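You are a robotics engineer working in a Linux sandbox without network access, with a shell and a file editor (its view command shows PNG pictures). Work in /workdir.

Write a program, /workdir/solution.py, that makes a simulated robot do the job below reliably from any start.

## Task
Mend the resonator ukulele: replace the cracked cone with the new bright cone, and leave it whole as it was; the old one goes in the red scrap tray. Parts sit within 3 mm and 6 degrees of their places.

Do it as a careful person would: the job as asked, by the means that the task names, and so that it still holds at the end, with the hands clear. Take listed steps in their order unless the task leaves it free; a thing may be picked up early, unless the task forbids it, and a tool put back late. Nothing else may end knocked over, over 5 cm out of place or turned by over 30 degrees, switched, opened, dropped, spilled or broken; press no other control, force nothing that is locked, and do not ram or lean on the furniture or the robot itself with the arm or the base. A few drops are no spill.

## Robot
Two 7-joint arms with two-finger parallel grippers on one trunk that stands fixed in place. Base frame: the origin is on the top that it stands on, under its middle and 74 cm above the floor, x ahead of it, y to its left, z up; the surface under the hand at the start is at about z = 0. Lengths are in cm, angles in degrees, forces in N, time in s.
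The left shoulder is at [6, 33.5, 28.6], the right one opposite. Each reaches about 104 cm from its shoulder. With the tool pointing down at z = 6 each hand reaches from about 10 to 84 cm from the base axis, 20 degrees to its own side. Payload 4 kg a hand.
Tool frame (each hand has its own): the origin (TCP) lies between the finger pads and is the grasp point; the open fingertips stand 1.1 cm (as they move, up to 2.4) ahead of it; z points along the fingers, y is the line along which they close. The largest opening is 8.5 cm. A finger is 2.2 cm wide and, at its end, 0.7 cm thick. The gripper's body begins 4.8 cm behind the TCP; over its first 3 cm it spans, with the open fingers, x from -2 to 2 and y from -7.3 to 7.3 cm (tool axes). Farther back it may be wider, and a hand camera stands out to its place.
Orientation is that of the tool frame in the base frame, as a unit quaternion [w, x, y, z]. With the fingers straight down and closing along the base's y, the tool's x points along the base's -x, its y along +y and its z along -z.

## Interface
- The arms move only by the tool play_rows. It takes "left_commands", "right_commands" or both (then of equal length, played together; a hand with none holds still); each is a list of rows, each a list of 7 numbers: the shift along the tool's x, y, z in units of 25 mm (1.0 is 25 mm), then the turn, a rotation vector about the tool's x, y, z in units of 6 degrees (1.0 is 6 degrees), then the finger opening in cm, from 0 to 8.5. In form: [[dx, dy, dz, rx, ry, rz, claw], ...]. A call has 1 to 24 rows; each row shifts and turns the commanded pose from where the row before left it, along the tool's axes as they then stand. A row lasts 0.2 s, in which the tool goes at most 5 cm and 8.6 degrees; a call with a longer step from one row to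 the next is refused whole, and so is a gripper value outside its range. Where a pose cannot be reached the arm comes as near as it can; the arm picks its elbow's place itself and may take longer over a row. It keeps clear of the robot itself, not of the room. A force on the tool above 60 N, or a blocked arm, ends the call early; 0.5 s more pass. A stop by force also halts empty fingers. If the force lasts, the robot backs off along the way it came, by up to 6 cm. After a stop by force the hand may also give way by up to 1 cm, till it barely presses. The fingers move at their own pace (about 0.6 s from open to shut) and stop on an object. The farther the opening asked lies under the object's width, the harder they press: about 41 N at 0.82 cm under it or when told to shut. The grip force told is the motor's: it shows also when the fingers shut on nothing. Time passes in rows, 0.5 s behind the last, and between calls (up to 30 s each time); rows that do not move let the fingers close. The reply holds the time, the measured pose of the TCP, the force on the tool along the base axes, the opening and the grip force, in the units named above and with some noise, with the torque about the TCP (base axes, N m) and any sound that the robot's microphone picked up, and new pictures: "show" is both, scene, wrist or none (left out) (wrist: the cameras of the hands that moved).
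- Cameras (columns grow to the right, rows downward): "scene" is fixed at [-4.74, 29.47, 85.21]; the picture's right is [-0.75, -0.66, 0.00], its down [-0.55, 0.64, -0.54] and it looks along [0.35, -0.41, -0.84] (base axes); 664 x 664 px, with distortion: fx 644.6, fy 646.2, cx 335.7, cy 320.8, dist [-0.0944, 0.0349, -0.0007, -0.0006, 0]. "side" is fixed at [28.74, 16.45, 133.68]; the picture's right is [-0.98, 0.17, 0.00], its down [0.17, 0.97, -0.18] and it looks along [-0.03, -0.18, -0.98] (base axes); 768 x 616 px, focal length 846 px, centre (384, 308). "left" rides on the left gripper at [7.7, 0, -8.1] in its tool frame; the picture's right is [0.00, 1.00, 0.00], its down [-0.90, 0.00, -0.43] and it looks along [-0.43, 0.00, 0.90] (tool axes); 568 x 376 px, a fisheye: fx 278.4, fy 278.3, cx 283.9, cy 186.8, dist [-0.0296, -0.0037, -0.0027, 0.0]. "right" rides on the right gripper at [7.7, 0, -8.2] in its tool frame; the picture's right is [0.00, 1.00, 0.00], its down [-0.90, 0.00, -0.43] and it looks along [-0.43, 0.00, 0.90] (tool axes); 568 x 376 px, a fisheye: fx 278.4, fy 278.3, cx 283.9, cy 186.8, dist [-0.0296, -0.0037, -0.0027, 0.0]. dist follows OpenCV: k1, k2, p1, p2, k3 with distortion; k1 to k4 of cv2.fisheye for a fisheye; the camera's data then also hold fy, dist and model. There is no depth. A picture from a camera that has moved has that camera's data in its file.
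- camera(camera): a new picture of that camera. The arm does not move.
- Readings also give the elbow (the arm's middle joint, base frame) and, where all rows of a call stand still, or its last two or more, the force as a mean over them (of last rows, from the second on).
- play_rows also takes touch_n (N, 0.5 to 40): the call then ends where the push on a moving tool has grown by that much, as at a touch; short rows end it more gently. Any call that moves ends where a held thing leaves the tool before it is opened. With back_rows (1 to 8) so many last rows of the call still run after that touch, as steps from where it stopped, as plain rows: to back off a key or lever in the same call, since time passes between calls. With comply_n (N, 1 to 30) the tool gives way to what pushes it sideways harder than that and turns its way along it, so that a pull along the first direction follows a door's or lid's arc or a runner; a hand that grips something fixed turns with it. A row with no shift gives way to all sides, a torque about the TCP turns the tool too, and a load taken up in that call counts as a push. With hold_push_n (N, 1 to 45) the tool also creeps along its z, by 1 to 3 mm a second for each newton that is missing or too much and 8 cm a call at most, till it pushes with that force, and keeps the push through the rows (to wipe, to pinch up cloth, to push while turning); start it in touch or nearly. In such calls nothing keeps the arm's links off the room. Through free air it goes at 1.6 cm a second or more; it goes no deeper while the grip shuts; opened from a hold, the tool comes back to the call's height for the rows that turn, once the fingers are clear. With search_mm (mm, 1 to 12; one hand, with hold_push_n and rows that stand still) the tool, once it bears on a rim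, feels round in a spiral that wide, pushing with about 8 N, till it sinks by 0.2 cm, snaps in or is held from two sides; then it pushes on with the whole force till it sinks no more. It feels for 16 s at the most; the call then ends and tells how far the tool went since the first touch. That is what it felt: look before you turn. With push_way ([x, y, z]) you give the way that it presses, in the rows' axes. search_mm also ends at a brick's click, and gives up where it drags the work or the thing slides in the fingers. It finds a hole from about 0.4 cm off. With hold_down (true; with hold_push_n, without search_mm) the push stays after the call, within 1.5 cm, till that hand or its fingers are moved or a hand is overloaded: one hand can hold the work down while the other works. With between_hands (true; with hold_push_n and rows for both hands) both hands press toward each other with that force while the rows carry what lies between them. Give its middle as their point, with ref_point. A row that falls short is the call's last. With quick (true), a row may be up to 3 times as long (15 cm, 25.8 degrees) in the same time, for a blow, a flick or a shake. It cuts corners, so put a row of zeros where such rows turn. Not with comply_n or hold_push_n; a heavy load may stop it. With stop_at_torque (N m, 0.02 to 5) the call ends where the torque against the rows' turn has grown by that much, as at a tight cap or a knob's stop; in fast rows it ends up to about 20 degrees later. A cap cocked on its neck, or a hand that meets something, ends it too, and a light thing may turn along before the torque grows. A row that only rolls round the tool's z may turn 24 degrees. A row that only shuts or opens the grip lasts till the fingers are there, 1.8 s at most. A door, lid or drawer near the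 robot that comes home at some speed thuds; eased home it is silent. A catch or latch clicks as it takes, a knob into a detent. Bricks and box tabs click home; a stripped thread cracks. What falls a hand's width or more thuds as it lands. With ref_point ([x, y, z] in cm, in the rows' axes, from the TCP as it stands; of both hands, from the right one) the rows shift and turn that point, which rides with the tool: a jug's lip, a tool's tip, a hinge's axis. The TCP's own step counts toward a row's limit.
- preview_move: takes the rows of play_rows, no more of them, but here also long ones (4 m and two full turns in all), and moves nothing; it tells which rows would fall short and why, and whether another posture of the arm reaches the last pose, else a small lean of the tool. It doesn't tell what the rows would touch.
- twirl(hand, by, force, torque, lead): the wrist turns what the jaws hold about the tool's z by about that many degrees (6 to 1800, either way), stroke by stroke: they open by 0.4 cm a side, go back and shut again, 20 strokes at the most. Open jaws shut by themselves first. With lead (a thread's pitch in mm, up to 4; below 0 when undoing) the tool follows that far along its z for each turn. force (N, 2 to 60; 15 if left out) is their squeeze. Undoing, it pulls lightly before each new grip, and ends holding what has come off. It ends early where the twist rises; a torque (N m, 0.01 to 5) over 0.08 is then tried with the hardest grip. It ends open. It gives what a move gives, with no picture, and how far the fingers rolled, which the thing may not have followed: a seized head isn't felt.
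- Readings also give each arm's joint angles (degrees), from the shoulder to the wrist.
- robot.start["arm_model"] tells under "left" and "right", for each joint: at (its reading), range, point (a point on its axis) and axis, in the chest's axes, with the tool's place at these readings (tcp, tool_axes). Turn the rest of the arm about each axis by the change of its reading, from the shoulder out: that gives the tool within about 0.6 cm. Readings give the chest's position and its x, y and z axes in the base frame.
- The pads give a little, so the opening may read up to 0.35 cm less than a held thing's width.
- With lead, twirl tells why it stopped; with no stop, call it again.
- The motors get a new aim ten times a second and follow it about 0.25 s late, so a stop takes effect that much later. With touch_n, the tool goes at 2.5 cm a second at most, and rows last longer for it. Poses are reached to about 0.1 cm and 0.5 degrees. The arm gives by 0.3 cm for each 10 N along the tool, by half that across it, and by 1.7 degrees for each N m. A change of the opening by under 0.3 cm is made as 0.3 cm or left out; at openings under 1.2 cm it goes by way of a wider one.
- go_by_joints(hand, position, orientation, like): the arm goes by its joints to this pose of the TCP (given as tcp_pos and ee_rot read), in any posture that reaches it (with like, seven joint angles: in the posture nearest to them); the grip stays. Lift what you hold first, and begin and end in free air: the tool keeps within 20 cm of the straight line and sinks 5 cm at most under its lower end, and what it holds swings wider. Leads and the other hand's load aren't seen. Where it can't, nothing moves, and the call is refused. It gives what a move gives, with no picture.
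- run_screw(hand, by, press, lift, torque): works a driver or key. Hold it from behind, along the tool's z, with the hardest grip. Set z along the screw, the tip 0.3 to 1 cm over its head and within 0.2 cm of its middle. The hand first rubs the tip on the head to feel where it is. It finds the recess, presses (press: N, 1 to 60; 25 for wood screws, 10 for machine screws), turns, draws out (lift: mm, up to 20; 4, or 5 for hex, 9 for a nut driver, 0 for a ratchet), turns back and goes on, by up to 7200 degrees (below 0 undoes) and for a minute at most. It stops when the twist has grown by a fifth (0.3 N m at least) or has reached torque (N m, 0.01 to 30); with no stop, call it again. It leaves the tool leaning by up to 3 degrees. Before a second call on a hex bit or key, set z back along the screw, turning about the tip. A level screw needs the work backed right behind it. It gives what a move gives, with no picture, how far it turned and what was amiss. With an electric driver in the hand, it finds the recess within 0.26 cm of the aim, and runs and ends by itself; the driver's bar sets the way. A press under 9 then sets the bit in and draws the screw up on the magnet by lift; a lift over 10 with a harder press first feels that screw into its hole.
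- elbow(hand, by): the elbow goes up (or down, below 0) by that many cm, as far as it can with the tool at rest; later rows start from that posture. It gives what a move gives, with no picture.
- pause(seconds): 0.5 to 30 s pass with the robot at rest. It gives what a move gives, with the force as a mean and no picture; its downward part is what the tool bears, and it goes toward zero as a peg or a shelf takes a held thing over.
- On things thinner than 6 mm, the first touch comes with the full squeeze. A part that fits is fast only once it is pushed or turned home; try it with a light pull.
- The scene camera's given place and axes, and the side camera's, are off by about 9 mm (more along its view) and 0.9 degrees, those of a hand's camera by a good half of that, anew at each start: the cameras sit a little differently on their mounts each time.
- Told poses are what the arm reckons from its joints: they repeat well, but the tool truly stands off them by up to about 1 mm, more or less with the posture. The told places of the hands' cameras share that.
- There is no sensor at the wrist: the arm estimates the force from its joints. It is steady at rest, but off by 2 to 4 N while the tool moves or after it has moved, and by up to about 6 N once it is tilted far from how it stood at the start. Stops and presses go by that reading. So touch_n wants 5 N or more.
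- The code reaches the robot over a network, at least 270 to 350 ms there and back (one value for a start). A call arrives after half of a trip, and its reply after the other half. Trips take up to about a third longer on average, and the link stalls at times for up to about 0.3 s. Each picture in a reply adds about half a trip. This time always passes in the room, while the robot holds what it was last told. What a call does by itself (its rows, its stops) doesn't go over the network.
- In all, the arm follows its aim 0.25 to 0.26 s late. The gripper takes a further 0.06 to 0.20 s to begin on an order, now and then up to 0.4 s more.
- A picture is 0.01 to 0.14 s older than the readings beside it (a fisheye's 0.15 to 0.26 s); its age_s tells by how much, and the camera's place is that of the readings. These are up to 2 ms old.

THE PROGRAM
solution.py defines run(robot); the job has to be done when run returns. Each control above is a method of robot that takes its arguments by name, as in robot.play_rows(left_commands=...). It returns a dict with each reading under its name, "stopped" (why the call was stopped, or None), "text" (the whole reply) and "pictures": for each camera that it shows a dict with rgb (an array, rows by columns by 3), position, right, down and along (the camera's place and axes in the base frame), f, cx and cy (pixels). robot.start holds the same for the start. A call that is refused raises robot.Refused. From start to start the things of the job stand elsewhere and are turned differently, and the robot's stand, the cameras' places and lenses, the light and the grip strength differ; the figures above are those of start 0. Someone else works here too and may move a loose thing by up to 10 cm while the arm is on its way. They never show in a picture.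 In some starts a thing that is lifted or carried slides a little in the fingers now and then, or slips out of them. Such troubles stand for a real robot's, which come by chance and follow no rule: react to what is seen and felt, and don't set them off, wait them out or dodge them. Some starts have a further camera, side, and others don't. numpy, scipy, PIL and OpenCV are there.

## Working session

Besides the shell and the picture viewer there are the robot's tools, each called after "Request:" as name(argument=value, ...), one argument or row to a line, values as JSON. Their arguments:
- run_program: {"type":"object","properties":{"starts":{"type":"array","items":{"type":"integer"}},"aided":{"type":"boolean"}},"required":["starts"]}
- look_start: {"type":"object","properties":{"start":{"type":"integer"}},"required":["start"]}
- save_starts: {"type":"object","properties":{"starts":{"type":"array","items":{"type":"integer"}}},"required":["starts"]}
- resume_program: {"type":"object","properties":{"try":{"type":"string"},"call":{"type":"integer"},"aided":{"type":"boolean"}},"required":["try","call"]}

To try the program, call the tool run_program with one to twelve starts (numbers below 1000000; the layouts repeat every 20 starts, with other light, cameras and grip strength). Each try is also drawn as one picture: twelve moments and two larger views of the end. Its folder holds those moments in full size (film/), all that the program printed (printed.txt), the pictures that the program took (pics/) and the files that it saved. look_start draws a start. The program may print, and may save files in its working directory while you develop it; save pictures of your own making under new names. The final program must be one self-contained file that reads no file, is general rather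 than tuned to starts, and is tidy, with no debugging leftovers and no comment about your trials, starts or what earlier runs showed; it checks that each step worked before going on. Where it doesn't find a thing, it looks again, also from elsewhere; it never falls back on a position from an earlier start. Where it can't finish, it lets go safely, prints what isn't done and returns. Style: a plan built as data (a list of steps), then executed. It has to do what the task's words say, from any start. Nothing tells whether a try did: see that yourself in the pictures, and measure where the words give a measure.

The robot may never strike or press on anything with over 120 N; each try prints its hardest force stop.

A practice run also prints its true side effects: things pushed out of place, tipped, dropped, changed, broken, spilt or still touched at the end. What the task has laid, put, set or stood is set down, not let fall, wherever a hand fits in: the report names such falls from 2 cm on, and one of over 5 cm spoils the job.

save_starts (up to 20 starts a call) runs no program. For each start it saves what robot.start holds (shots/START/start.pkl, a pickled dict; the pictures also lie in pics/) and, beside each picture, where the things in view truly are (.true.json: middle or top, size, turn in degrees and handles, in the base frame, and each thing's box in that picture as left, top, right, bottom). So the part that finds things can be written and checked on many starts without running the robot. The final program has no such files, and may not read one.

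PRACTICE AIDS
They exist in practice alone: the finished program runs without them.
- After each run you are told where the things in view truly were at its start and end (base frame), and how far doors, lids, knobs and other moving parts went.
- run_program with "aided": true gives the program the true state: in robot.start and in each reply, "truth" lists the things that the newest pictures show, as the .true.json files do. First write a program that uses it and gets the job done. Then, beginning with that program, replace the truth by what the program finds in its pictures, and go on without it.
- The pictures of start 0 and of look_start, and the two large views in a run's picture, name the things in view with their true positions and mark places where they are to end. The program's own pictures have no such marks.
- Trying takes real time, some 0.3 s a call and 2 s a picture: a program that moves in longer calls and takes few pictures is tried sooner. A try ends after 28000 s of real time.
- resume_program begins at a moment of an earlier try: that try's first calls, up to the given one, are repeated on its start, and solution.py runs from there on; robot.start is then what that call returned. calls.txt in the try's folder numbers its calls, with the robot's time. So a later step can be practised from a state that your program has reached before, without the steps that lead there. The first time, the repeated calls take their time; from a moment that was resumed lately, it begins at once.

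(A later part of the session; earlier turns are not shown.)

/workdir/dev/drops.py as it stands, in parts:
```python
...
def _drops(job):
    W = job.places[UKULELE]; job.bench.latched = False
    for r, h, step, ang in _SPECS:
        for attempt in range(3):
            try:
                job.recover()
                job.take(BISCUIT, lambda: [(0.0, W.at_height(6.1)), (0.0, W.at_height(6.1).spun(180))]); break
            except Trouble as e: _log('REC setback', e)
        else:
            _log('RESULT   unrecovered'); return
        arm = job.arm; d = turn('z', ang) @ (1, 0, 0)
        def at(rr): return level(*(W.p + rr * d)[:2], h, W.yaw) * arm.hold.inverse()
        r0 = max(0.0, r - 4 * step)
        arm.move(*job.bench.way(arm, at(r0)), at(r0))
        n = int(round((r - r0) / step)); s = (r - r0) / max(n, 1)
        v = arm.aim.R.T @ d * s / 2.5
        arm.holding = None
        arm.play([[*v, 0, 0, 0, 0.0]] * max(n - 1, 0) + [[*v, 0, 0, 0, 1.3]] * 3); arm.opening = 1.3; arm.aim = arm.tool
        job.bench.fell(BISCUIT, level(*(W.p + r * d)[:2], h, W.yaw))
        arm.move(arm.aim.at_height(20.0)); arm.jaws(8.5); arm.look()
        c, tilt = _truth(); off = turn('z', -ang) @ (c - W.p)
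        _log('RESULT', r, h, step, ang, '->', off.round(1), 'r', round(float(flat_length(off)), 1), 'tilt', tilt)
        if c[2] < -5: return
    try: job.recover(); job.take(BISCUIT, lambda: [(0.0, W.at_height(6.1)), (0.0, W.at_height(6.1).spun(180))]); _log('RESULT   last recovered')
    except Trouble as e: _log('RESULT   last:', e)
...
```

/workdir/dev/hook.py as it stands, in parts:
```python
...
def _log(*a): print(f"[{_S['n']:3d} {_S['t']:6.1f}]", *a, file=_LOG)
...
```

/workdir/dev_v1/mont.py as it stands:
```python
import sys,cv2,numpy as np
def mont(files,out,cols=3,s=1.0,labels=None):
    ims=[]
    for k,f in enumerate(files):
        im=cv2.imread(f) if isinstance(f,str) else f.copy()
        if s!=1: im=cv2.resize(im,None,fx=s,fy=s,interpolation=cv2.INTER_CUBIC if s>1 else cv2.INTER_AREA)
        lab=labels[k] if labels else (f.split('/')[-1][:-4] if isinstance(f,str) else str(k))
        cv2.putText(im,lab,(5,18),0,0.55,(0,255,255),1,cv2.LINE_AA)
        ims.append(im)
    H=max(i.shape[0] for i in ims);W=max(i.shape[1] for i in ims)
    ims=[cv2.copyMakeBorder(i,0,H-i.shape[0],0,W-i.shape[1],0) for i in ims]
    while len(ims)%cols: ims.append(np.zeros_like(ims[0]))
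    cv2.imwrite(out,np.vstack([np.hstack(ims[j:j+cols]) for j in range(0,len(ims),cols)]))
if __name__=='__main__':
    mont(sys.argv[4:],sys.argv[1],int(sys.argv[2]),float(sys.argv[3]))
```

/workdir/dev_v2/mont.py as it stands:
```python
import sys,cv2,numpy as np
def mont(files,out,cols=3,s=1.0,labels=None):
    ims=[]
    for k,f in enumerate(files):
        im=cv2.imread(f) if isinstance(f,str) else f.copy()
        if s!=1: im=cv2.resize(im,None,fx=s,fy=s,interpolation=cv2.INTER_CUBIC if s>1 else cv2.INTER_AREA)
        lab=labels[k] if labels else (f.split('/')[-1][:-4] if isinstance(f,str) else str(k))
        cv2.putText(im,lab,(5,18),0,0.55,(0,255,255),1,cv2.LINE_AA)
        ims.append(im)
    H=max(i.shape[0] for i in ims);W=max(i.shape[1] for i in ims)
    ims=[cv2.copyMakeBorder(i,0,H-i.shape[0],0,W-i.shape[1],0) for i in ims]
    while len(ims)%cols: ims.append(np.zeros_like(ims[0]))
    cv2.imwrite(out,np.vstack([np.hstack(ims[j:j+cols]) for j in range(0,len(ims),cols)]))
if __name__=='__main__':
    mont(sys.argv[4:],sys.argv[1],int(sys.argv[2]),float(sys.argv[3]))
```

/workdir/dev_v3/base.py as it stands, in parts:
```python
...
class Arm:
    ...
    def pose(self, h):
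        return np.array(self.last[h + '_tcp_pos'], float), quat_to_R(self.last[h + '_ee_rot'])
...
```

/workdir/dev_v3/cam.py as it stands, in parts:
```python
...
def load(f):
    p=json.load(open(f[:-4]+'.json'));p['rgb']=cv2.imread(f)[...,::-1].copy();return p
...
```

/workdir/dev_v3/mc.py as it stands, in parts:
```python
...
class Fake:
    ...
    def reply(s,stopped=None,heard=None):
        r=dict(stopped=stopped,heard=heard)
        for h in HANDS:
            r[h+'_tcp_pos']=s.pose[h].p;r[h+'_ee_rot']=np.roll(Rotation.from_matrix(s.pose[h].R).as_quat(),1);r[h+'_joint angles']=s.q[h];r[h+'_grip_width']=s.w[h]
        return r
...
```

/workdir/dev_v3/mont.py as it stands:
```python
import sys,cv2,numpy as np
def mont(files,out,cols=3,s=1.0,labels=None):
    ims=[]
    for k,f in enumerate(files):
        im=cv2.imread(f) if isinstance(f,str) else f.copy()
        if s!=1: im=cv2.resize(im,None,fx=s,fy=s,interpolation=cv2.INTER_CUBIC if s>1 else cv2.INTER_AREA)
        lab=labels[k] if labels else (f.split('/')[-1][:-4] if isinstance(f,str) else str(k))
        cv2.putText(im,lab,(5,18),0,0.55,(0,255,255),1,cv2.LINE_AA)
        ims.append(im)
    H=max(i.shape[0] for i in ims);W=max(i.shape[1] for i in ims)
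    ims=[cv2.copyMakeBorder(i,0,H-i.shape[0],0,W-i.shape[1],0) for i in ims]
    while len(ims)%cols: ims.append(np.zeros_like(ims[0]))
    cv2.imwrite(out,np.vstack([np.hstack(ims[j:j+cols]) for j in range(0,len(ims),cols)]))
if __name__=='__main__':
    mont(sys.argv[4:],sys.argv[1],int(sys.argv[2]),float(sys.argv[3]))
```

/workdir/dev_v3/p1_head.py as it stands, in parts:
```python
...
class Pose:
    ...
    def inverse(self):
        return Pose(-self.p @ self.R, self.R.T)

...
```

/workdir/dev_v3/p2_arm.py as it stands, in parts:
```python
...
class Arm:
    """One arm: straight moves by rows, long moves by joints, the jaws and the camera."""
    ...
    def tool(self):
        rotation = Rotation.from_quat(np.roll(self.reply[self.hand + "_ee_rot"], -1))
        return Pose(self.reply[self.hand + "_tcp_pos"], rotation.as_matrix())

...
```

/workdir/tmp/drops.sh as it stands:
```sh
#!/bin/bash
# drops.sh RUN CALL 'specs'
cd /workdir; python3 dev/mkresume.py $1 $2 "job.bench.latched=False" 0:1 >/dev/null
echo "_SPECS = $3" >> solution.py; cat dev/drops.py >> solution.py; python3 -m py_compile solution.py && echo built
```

```bash
cd /workdir && awk '/RESULT 12.0/{f=1} f' runs/031_start200/log.txt | sed -E 's/ +/ /g; s/\[[0-9. ]{14,}\] err/err/' | cut -c1-215 | head -40; ls runs/031_start200/film runs/031_start200/pics | tr '\n' ' '
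```

```text
[ 19 162.3] RESULT 12.0 6.6 1.0 205 -> [13.4 -1.5 2.2] r 13.5 tilt 90
[ 19 162.3] FREE_HAND
[ 19 162.3] TAKE biscuit
[ 19 162.3] choose left cost 5.9 yaw -0 lean 0 -> [39.81 -4.56 6.1 ] tilt 0.0 yaw -0.1 0.0s
[ 25 171.5] find biscuit [4, 5] None 1.3s
[ 25 171.5] find upturned biscuit* [4, 5] None 0.9s
[ 25 171.5] SEARCH biscuit
[ 31 183.3] find biscuit [6, 7] None 1.4s
[ 31 183.3] find upturned biscuit* [6, 7] None 0.9s
[ 36 195.5] find biscuit [8, 9] None 1.4s
[ 36 195.5] find upturned biscuit* [8, 9] [ 65.51 -41.14 0.29] tilt 42.3 yaw -0.1 err [ 38.54 -32.98 -1.1 ] true tilt 90 yaw 64 1.0s
[ 36 195.5] !! search the biscuit has turned over
[ 36 195.5] !! take the biscuit has turned over
[ 36 195.5] REC setback the biscuit has turned over
[ 36 195.5] FREE_HAND
[ 36 195.5] TURN_OVER
[ 36 195.5] TAKE upturned biscuit
[ 36 195.5] choose right cost 32.1 yaw -89 lean 30 -> [ 65.51 -41.14 0.29] tilt 42.3 yaw -0.1 0.0s
[ 43 217.6] text play_rows ['the right forearm leant on something, up to 30 N', 'stopped in row 9 (right hand): the arm was blocked (forearm on something outside); the commanded pose is now t'] [ 55.79 -34.05 15.01]
[ 43 217.6] !! take the right hand did not get there: stopped in row 9 (right hand): the arm was blocked (forearm on something outside); the commanded pose is now the measured one
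[ 43 217.6] !! turn_over the right hand did not get there: stopped in row 9 (right hand): the arm was blocked (forearm on something outside); the commanded pose is now the measured one
[ 43 217.6] REC setback the right hand did not get there: stopped in row 9 (right hand): the arm was blocked (forearm on something outside); the commanded pose is now the measured one
[ 43 217.6] FREE_HAND
[ 44 218.6] TURN_OVER
[ 44 218.6] TAKE upturned biscuit
[ 44 218.6] choose right cost 26.1 yaw -89 lean 30 -> [ 65.51 -41.14 0.29] tilt 42.3 yaw -0.1 0.0s
[ 45 222.3] text play_rows ['the right forearm leant on something, up to 19 N', 'stopped in row 15 (right hand): the arm was blocked; the commanded pose is now the measured one'] [ 56.37 -33.46 12.67]
[ 45 222.3] !! take the right hand did not get there: stopped in row 15 (right hand): the arm was blocked; the commanded pose is now the measured one
[ 45 222.3] !! turn_over the right hand did not get there: stopped in row 15 (right hand): the arm was blocked; the commanded pose is now the measured one
[ 45 222.3] REC setback the right hand did not get there: stopped in row 15 (right hand): the arm was blocked; the commanded pose is now the measured one
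[ 45 222.3] RESULT unrecovered
[ 45 222.3] PRINT done: drops
runs/031_start200/film: 00_0s.png 01_16s.png 02_39s.png 03_51s.png 04_74s.png 05_89s.png 06_111s.png 07_124s.png 08_148s.png 09_167s.png 10_203s.png 11_222s.png  runs/031_start200/pics: 083_left.json 083_left.png 092_left.json 092_left.png 094_left.json 094_left.png 097_left.json 097_left.png 107_left.json 107_left.png 112_left.json 112_left.png 114_left.json 114_left.png 119_left.json 119_left.png 121_left.json 121_left.png 125_left.json 125_left.png 127_left.json 127_left.png 
```

View /workdir/runs/031_start200/film.png

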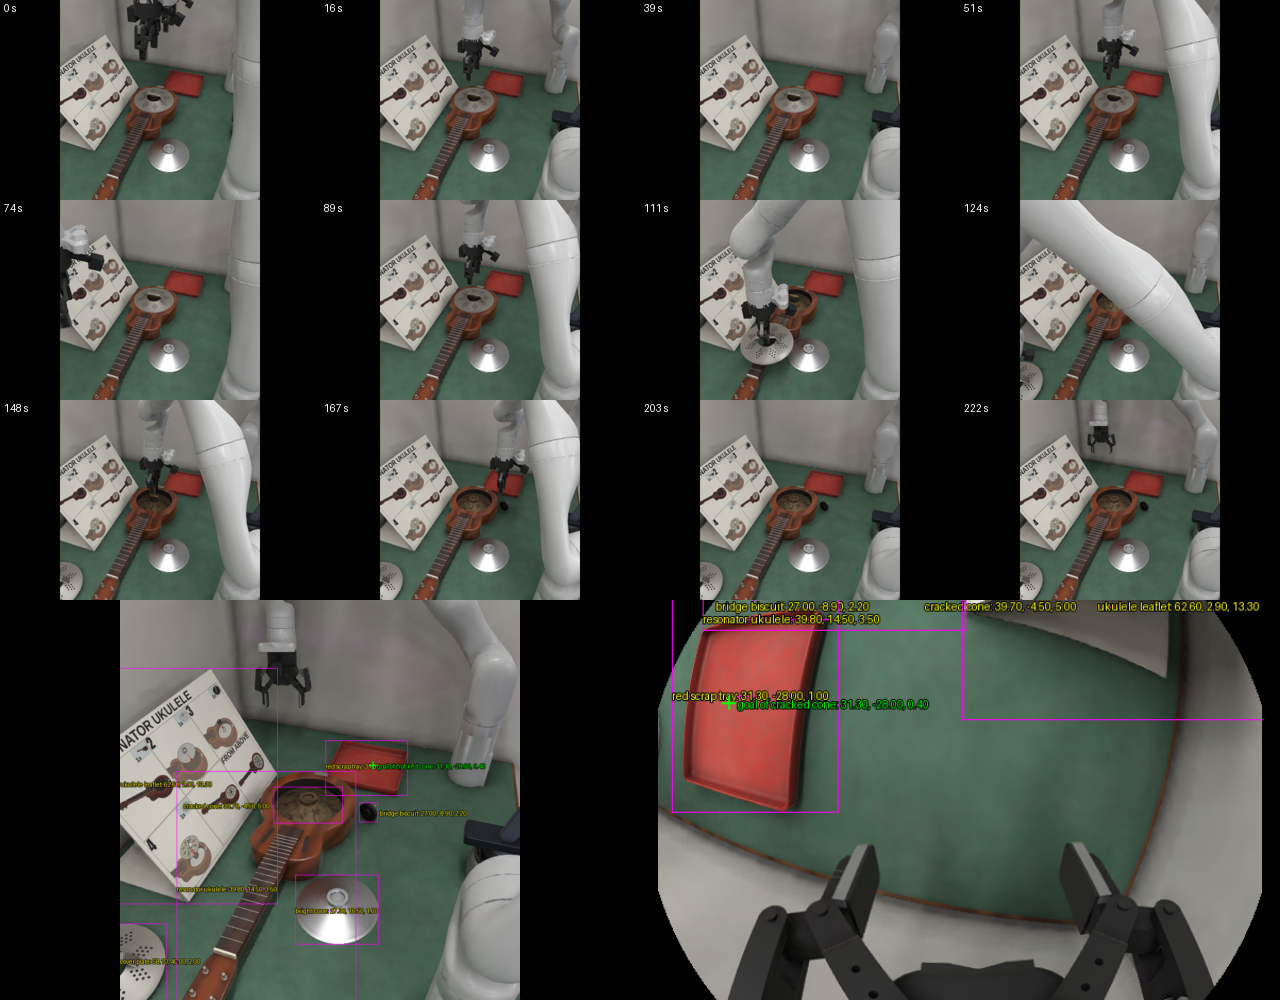

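```bash
cd /workdir && sed -n 1,60p dev/off2.py; python3 - <<'E'
import pickle,sys,cv2,numpy as np
sys.path.insert(0,'/workdir/dev')
from mont import mont
D=pickle.load(open('/workdir/runs/031_start200/data.pkl','rb'))
mont([D[k]['pic']['rgb'][...,::-1].copy() for k in (4,5,7,9)],'/workdir/tmp/a.png',2,1.0)
E
```

```text
exec(open('/workdir/dev/off.py').read())
def load2(run):
    g=glob.glob(f'/workdir/runs/{run}')[0]
    return pickle.load(open(g+'/data.pkl','rb'))
def view2(d):
    a=types.SimpleNamespace(mount=d['mount'],white=d['white'],hand=d['hand'],tool=Pose(*d['tool']),width=d['width'])
    uk=Pose(*d['places']['ukulele']) if 'ukulele' in d['places'] else None
    return View(d['pic'],a,uk)
def crop(v,im,p,s,half=60):
    u=((v.project(np.array(p))+.5)*s).astype(int);h=half*s
    im=cv2.copyMakeBorder(im,h,h,h,h,cv2.BORDER_CONSTANT)
    return im[u[1]:u[1]+2*h,u[0]:u[0]+2*h]
def sheet(ims,cols,name='/workdir/tmp/a.png'):
    h=max(i.shape[0] for i in ims);w=max(i.shape[1] for i in ims)
    rows=-(-len(ims)//cols);S=np.zeros((rows*h,cols*w,3),np.uint8)
    for k,i in enumerate(ims): S[k//cols*h:k//cols*h+i.shape[0],k%cols*w:k%cols*w+i.shape[1]]=i
    cv2.imwrite(name,S)
```

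View /workdir/tmp/a.png

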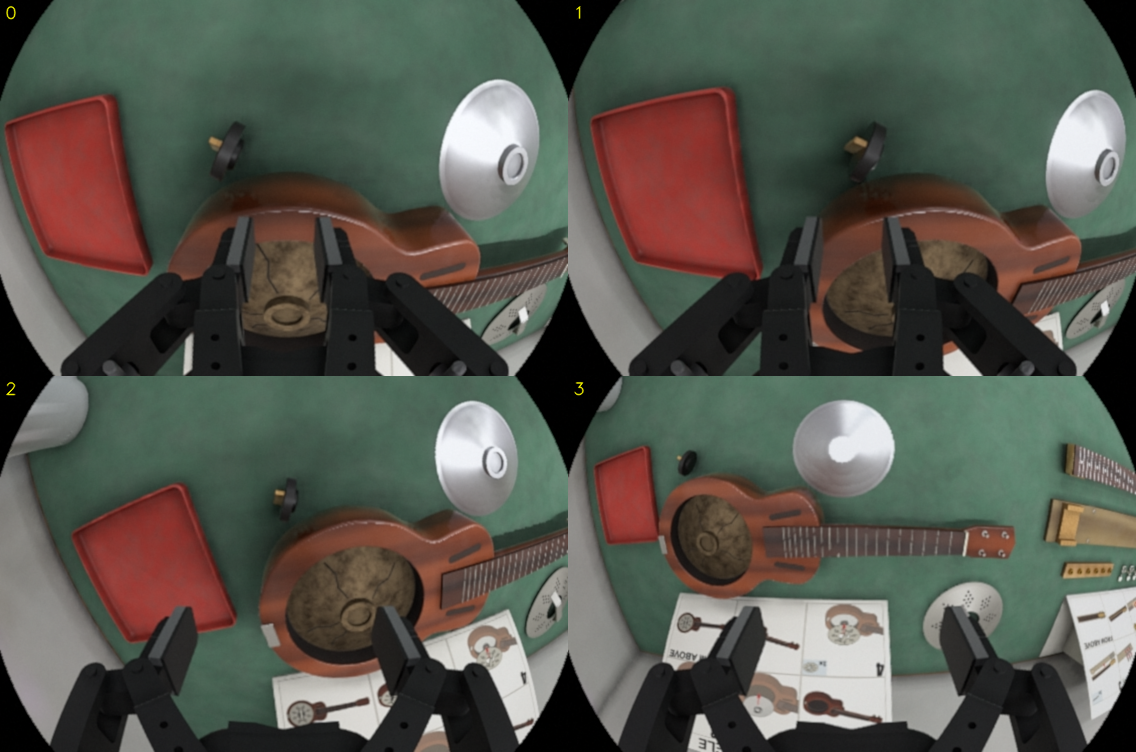

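```bash
cd /workdir && sed -i 's/        r0 = max(0.0, r - 4 \* step)/        r0 = max(0.0, r - 2.8 * step); rr = r + 1.2 * step/; s|n = int(round((r - r0) / step)); s = (r - r0) / max(n, 1)|n = int(round((rr - r0) / step)); s = (rr - r0) / max(n, 1)|' dev/drops.py && tmp/drops.sh 030_start200 65 '[(r,6.9,1.5,a) for r,a in ((5.5,180),(6.0,205),(6.5,180),(7.0,205),(7.4,180),(2.5,180),(4.0,205),(6.2,230),(6.8,180),(7.2,230),(7.6,205),(1.5,205))]'
```

```text
built
```

Request:
resume_program(
  try="030_start200",
  call=65,
  aided=true,
)

```text
start 200: the program ran to its end; ended at 640 s after 321 calls; force stops 0; side effects: none; picture: runs/032_start200/film.png
truly, at the start (base frame, cm): bright cone middle [27.3, 16.5, 1.6], turned -90.0 degrees; bridge biscuit middle [39.8, -4.5, 7.2], turned -90.0 degrees; cover plate middle [39.8, -4.5, 7.4], turned -90.0 degrees; cracked cone middle [39.8, -4.5, 5.0], turned -90.0 degrees; red scrap tray top [31.3, -28.0, 0.4], turned 90.0 degrees; red scrap tray middle [31.3, -28.0, 1.0], turned -90.0 degrees; resonator ukulele middle [39.8, 14.5, 3.5], turned -90.0 degrees; ukulele leaflet middle [62.6, 2.9, 13.3], turned -91.0 degrees
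truly, at the end (base frame, cm): bright cone middle [27.3, 16.5, 1.6], turned -90.0 degrees; bridge biscuit middle [34.9, -7.4, 5.3], turned -100.0 degrees; cover plate middle [58.1, 40.0, 2.0], turned -60.0 degrees; cracked cone middle [39.9, -4.4, 5.0], turned -90.0 degrees; red scrap tray top [31.3, -28.0, 0.4], turned 90.0 degrees; resonator ukulele middle [39.8, 14.5, 3.5], turned -90.0 degrees; red scrap tray middle [31.3, -28.0, 1.0], turned -90.0 degrees; ukulele leaflet middle [62.6, 2.9, 13.3], turned -91.0 degrees
```

```bash
cd /workdir && grep -hE 'RESULT|REC|Traceback' $(ls -d runs/* | tail -1)/log.txt | cut -c1-150
```

```text
[ 19  161.7] RESULT 5.5 6.9 1.5 180 -> [ 6.3 -0.1  6.1] r 6.3 tilt 25
[ 41  198.2] RESULT 6.0 6.9 1.5 205 -> [6.2 0.  6.1] r 6.2 tilt 23
[ 63  234.2] RESULT 6.5 6.9 1.5 180 -> [ 6.3 -0.1  6.1] r 6.3 tilt 24
[ 85  270.3] RESULT 7.0 6.9 1.5 205 -> [7.9 0.1 7.1] r 7.9 tilt 0
[102  297.7] RESULT 7.4 6.9 1.5 180 -> [7.9 0.1 7.1] r 7.9 tilt 0
[124  331.6] RESULT 2.5 6.9 1.5 180 -> [5.6 0.7 5.4] r 5.7 tilt 21
[146  368.4] RESULT 4.0 6.9 1.5 205 -> [5.7 0.5 5.3] r 5.7 tilt 21
[200  454.0] REC setback the biscuit could not be gripped
[260  547.1] REC setback the biscuit could not be gripped
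[320  639.6] REC setback the biscuit could not be gripped
[320  639.6] RESULT   unrecovered
```

```bash
cd /workdir && awk '/RESULT 7.4/{f=1} f' runs/032_start200/log.txt | sed -E 's/ +/ /g' | cut -c1-175 | grep -v 'FREE_HAND\|TAKE' | head -44
```

```text
[102 297.7] RESULT 7.4 6.9 1.5 180 -> [7.9 0.1 7.1] r 7.9 tilt 0
[102 297.7] choose left cost 1.4 yaw -0 lean 0 -> [39.81 -4.56 6.1 ] tilt 0.0 yaw -0.1 0.0s
[108 306.9] find biscuit [26, 27] [31.76 -4.62 6.16] tilt 0.0 yaw -0.5 [0.85 0.9 1. 1. 1. ] err [-0.14 0.08 0.16] true tilt 0 yaw 0 0.2s
[108 306.9] choose left cost 0.1 yaw -1 lean 0 -> [39.81 -4.56 6.1 ] tilt 0.0 yaw -0.1 0.0s
[113 314.2] find biscuit [28, 29] [31.84 -4.68 6.05] tilt 0.0 yaw -0.5 [0.93 0.87 1. 1. 1. ] err [-0.06 0.02 0.05] true tilt 0 yaw 0 0.2s
[115 317.9] find biscuit [30] [31.82 -4.68 6.04] tilt 0.0 yaw -0.8 [0.94 0.91 1. 0.95 1. ] err [-0.08 0.02 0.04] true tilt 0 yaw 0 0.1s
[115 317.9] find biscuit [28, 29, 30] [31.83 -4.68 6.05] tilt 0.0 yaw -0.6 [0.94 0.87 1. 0.99 1. ] err [-0.07 0.02 0.05] true tilt 0 yaw 0 0.1s
[119 324.0] grip 30 [0.04 0.05 3.8 ] tilt 0.1 w 0.39 err [-0.06 0.04 -0.01] true tilt 1 yaw -1
[124 331.6] RESULT 2.5 6.9 1.5 180 -> [5.6 0.7 5.4] r 5.7 tilt 21
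[124 331.6] choose left cost 0.0 yaw -0 lean 0 -> [39.81 -4.56 6.1 ] tilt 0.0 yaw -0.1 0.0s
[130 340.8] find biscuit [32, 33] [34.58 -5.28 4.39] tilt 20.1 yaw -11.0 [0.9 0.91 1. 0.93 1. ] err [ 0.01 -0.05 0.03] true tilt 21 yaw -9 0.9s
[130 340.8] choose left cost 4.0 yaw -10 lean 0 -> [39.81 -4.56 6.1 ] tilt 0.0 yaw -0.1 0.0s
[135 349.9] find biscuit [34, 35] [34.48 -5.24 4.44] tilt 19.2 yaw -10.9 [0.79 0.88 0.95 0.91 0.95] err [-0.08 -0.01 0.08] true tilt 21 yaw -9 0.2s
[137 353.5] find biscuit [36] [34.59 -5.26 4.33] tilt 19.9 yaw -10.6 [0.85 0.96 0.97 0.86 1. ] err [ 0.02 -0.03 -0.04] true tilt 21 yaw -9 0.1s
[137 353.5] find biscuit [34, 35, 36] [34.52 -5.25 4.38] tilt 19.5 yaw -10.9 [0.82 0.92 0.96 0.89 0.97] err [-0.04 -0.02 0.02] true tilt 21 yaw -9 0.1s
[141 360.0] grip 36 [-0.03 0.06 3.74] tilt 0.3 w 0.39 err [-0.1 0.09 0.02] true tilt 21 yaw -10
[146 368.4] RESULT 4.0 6.9 1.5 205 -> [5.7 0.5 5.3] r 5.7 tilt 21
[146 368.4] choose left cost 0.0 yaw -0 lean 0 -> [39.81 -4.56 6.1 ] tilt 0.0 yaw -0.1 0.0s
[152 377.8] find biscuit [38, 39] [35.2 -7.11 4.51] tilt 22.9 yaw -11.6 [0.65 0.87 0.99 0.92 1. ] err [-0.06 0.06 0.22] true tilt 21 yaw -10 0.8s
[152 377.8] choose left cost 4.5 yaw -9 lean 0 -> [39.81 -4.56 6.1 ] tilt 0.0 yaw -0.1 0.0s
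[157 386.8] find biscuit [40, 41] [35.07 -7.15 4.46] tilt 20.6 yaw -11.8 [0.87 0.85 0.96 0.91 1. ] err [-0.14 0.03 0.19] true tilt 21 yaw -10 0.2s
[159 390.4] find biscuit [42] [35.14 -7.14 4.39] tilt 20.9 yaw -11.9 [0.87 0.96 0.95 0.83 1. ] err [-0.08 0.03 0.12] true tilt 21 yaw -10 0.1s
[159 390.4] find biscuit [40, 41, 42] [35.08 -7.15 4.44] tilt 20.5 yaw -11.9 [0.88 0.88 0.96 0.88 1. ] err [-0.13 0.03 0.17] true tilt 21 yaw -10 0.1s
[164 398.7] choose left cost 4.2 yaw -10 lean 0 -> [39.81 -4.56 6.1 ] tilt 0.0 yaw -0.1 0.0s
[169 405.0] find biscuit [43, 44] [35.13 -7.13 4.42] tilt 21.1 yaw -12.0 [0.84 0.86 0.96 0.91 1. ] err [-0.1 0.05 0.14] true tilt 21 yaw -10 0.2s
[171 408.6] find biscuit [45] [35.14 -7.18 4.39] tilt 20.8 yaw -11.9 [0.85 0.96 0.95 0.83 1. ] err [-0.08 0.01 0.11] true tilt 21 yaw -10 0.1s
[171 408.6] find biscuit [43, 44, 45] [35.18 -7.14 4.36] tilt 21.3 yaw -12.0 [0.86 0.93 0.96 0.89 1. ] err [-0.05 0.03 0.09] true tilt 21 yaw -10 0.1s
[176 416.8] choose left cost 4.4 yaw -10 lean 0 -> [39.81 -4.56 6.1 ] tilt 0.0 yaw -0.1 0.0s
[181 423.6] find biscuit [46, 47] [35.12 -7.14 4.42] tilt 20.7 yaw -11.9 [0.81 0.86 0.96 0.91 1. ] err [-0.1 0.03 0.15] true tilt 21 yaw -10 0.2s
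[183 427.3] find biscuit [48] [35.2 -7.16 4.32] tilt 20.8 yaw -11.8 [0.86 0.97 0.95 0.8 0.97] err [-0.03 0.02 0.05] true tilt 21 yaw -10 0.1s
[183 427.3] find biscuit [46, 47, 48] [35.14 -7.16 4.37] tilt 20.5 yaw -12.0 [0.84 0.91 0.96 0.88 0.99] err [-0.08 0.03 0.1 ] true tilt 21 yaw -10 0.1s
[188 435.5] choose left cost 4.3 yaw -10 lean 0 -> [39.81 -4.56 6.1 ] tilt 0.0 yaw -0.1 0.0s
[193 442.2] find biscuit [49, 50] [35.09 -7.16 4.43] tilt 20.6 yaw -12.1 [0.85 0.85 0.96 0.91 1. ] err [-0.13 0.02 0.16] true tilt 21 yaw -10 0.2s
[195 445.8] find biscuit [51] [35.18 -7.16 4.36] tilt 20.7 yaw -12.0 [0.86 0.97 0.93 0.8 1. ] err [-0.05 0.02 0.08] true tilt 21 yaw -10 0.1s
[195 445.8] find biscuit [49, 50, 51] [35.09 -7.17 4.42] tilt 20.3 yaw -12.0 [0.87 0.9 0.95 0.88 1. ] err [-0.13 0.02 0.15] true tilt 21 yaw -10 0.1s
[200 454.0] !! take the biscuit could not be gripped
[200 454.0] REC setback the biscuit could not be gripped
[200 454.0] choose left cost 4.2 yaw -10 lean 0 -> [39.81 -4.56 6.1 ] tilt 0.0 yaw -0.1 0.0s
[205 460.8] find biscuit [52, 53] [35.11 -7.18 4.42] tilt 20.8 yaw -11.9 [0.88 0.85 0.96 0.91 1. ] err [-0.11 0. 0.15] true tilt 21 yaw -10 0.2s
[207 464.4] find biscuit [54] [35.09 -7.18 4.35] tilt 20.5 yaw -12.0 [0.86 0.97 0.95 0.8 1. ] err [-0.13 0.01 0.08] true tilt 21 yaw -10 0.1s
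[207 464.4] find biscuit [52, 53, 54] [35.1 -7.17 4.38] tilt 20.1 yaw -11.8 [0.85 0.88 0.96 0.88 1. ] err [-0.11 0.01 0.11] true tilt 21 yaw -10 0.1s
[212 472.8] choose left cost 4.2 yaw -10 lean 0 -> [39.81 -4.56 6.1 ] tilt 0.0 yaw -0.1 0.0s
[217 479.3] find biscuit [55, 56] [35.09 -7.19 4.43] tilt 20.5 yaw -11.9 [0.81 0.84 0.96 0.91 1. ] err [-0.12 -0.01 0.16] true tilt 21 yaw -10 0.2s
[219 482.9] find biscuit [57] [35.05 -7.18 4.4 ] tilt 19.9 yaw -12.0 [0.85 0.94 0.95 0.8 1. ] err [-0.16 0.01 0.13] true tilt 21 yaw -10 0.1s
```

```bash
cd /workdir && cat >> dev/hook.py <<'E'
_grip = Arm.grip
def _grip2(self, part, pose):
    at = pose.inverse()(self.tool.p); ok = _grip(self, part, pose)
    if not ok: _log('  GRIP FAILED width', self.width, 'tcp in part', at, 'force', self.reply[self.hand + '_contact_force'])
    return ok
Arm.grip = _grip2
E
sed -n '209,214p' runs/032_start200/calls.txt; python3 dev/mkresume.py 030_start200 65 "job.bench.latched=False; P[BISCUIT]=level(35.1,-7.15,4.4); PLAN[4]=PLAN[4]; globals()['MOST_SETBACKS']=1" 4:5
```

```text
209 365.0 s play_rows
210 366.6 s play_rows
211 368.4 s play_rows
212 368.7 s camera
213 371.1 s play_rows
214 372.9 s play_rows
1549 ../solution.py
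```

Request:
resume_program(
  try="032_start200",
  call=212,
  aided=true,
)

```text
start 200: the program ran to its end; ended at 370 s after 1 calls; force stops 0; side effects: none; picture: runs/033_start200/film.png
truly, at the start (base frame, cm): bright cone middle [27.3, 16.5, 1.6], turned -90.0 degrees; bridge biscuit middle [39.8, -4.5, 7.2], turned -90.0 degrees; cover plate middle [39.8, -4.5, 7.4], turned -90.0 degrees; cracked cone middle [39.8, -4.5, 5.0], turned -90.0 degrees; red scrap tray top [31.3, -28.0, 0.4], turned 90.0 degrees; red scrap tray middle [31.3, -28.0, 1.0], turned -90.0 degrees; resonator ukulele middle [39.8, 14.5, 3.5], turned -90.0 degrees; ukulele leaflet middle [62.6, 2.9, 13.3], turned -91.0 degrees
truly, at the end (base frame, cm): bright cone middle [27.3, 16.5, 1.6], turned -90.0 degrees; bridge biscuit middle [34.9, -7.4, 5.3], turned -100.0 degrees; cover plate middle [58.1, 40.0, 2.0], turned -60.0 degrees; cracked cone middle [39.8, -4.5, 5.0], turned -90.0 degrees; red scrap tray top [31.3, -28.0, 0.4], turned 90.0 degrees; resonator ukulele middle [39.8, 14.5, 3.5], turned -90.0 degrees; red scrap tray middle [31.3, -28.0, 1.0], turned -90.0 degrees; ukulele leaflet middle [62.6, 2.9, 13.3], turned -91.0 degrees
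Traceback (most recent call last):
  File "solution.py", line 1518, in run
    try: _run(robot)
         ~~~~^^^^^^^
  File "solution.py", line 1421, in run
    job, todo, setbacks = Job(robot), list(PLAN), Counter()
                          ~~~^^^^^^^
  File "solution.py", line 1547, in _init3
    job.bench.latched=False; P[BISCUIT]=level(35.1,-7.15,4.4); PLAN[4]=PLAN[4]; globals()['MOST_SETBACKS']=1
                                                                       ~~~~^^^
IndexError: list index out of range
```

```bash
cd /workdir && grep -hE 'choose|GRIP|PRINT|Traceback' $(ls -d runs/* | tail -1)/log.txt | cut -c1-150 | head -14
```

```text
[  0    0.0] Traceback (most recent call last):
```

```bash
cd /workdir && python3 dev/mkresume.py 030_start200 65 "job.bench.latched=False; P[BISCUIT]=level(35.1,-7.15,4.4); globals()['MOST_SETBACKS']=1" 4:5
```

```text
1549 ../solution.py
```

Request:
resume_program(
  try="032_start200",
  call=212,
  aided=true,
)

```text
start 200: the program ran to its end; ended at 466 s after 59 calls; force stops 0; side effects: none; picture: runs/034_start200/film.png
truly, at the start (base frame, cm): bright cone middle [27.3, 16.5, 1.6], turned -90.0 degrees; bridge biscuit middle [39.8, -4.5, 7.2], turned -90.0 degrees; cover plate middle [39.8, -4.5, 7.4], turned -90.0 degrees; cracked cone middle [39.8, -4.5, 5.0], turned -90.0 degrees; red scrap tray top [31.3, -28.0, 0.4], turned 90.0 degrees; red scrap tray middle [31.3, -28.0, 1.0], turned -90.0 degrees; resonator ukulele middle [39.8, 14.5, 3.5], turned -90.0 degrees; ukulele leaflet middle [62.6, 2.9, 13.3], turned -91.0 degrees
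truly, at the end (base frame, cm): bright cone middle [27.3, 16.5, 1.6], turned -90.0 degrees; bridge biscuit middle [34.9, -7.4, 5.3], turned -100.0 degrees; cover plate middle [58.1, 40.0, 2.0], turned -60.0 degrees; cracked cone middle [39.9, -4.5, 5.0], turned -90.0 degrees; red scrap tray top [31.3, -28.0, 0.4], turned 90.0 degrees
setback (lift off the biscuit): the biscuit could not be gripped
not done: recover from the setback; lift off the biscuit
```

```bash
cd /workdir && grep -hE 'choose|GRIP|PRINT|Traceback' $(ls -d runs/* | tail -1)/log.txt | cut -c1-150 | head -14
```

```text
[  0    0.0]   choose left cost 4.6 yaw -0 lean 0 -> [ 22. -10.   0.] tilt 0.0 yaw 0.0 0.2s
[  6  378.9]   choose left cost 7.7 yaw -10 lean 0 -> [ 22. -10.   0.] tilt 0.0 yaw -12.0 0.2s
[ 16  395.8]   GRIP FAILED width 0.0 tcp in part [-0.01  0.04  4.77] force [0.8, 0.5, 1.3]
[ 18  399.1]   choose left cost 7.3 yaw -10 lean 0 -> [ 22. -10.   0.] tilt 0.0 yaw -12.0 0.2s
[ 28  414.5]   GRIP FAILED width 0.0 tcp in part [ 0.04 -0.06  4.89] force [0.2, -0.1, 1.9]
[ 30  417.9]   choose left cost 7.5 yaw -10 lean 0 -> [ 22. -10.   0.] tilt 0.0 yaw -12.2 0.2s
[ 40  433.3]   GRIP FAILED width 0.0 tcp in part [ 0.02 -0.04  4.9 ] force [-0.5, 0.5, 1.1]
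[ 42  436.7]   choose left cost 7.6 yaw -10 lean 0 -> [ 22. -10.   0.] tilt 0.0 yaw -12.0 0.2s
[ 52  452.0]   GRIP FAILED width 0.0 tcp in part [ 0.01 -0.04  4.78] force [0.9, 1.3, 1.0]
[ 54  455.4] PRINT setback (lift off the biscuit): the biscuit could not be gripped
[ 58  465.8] PRINT not done: recover from the setback; lift off the biscuit
```

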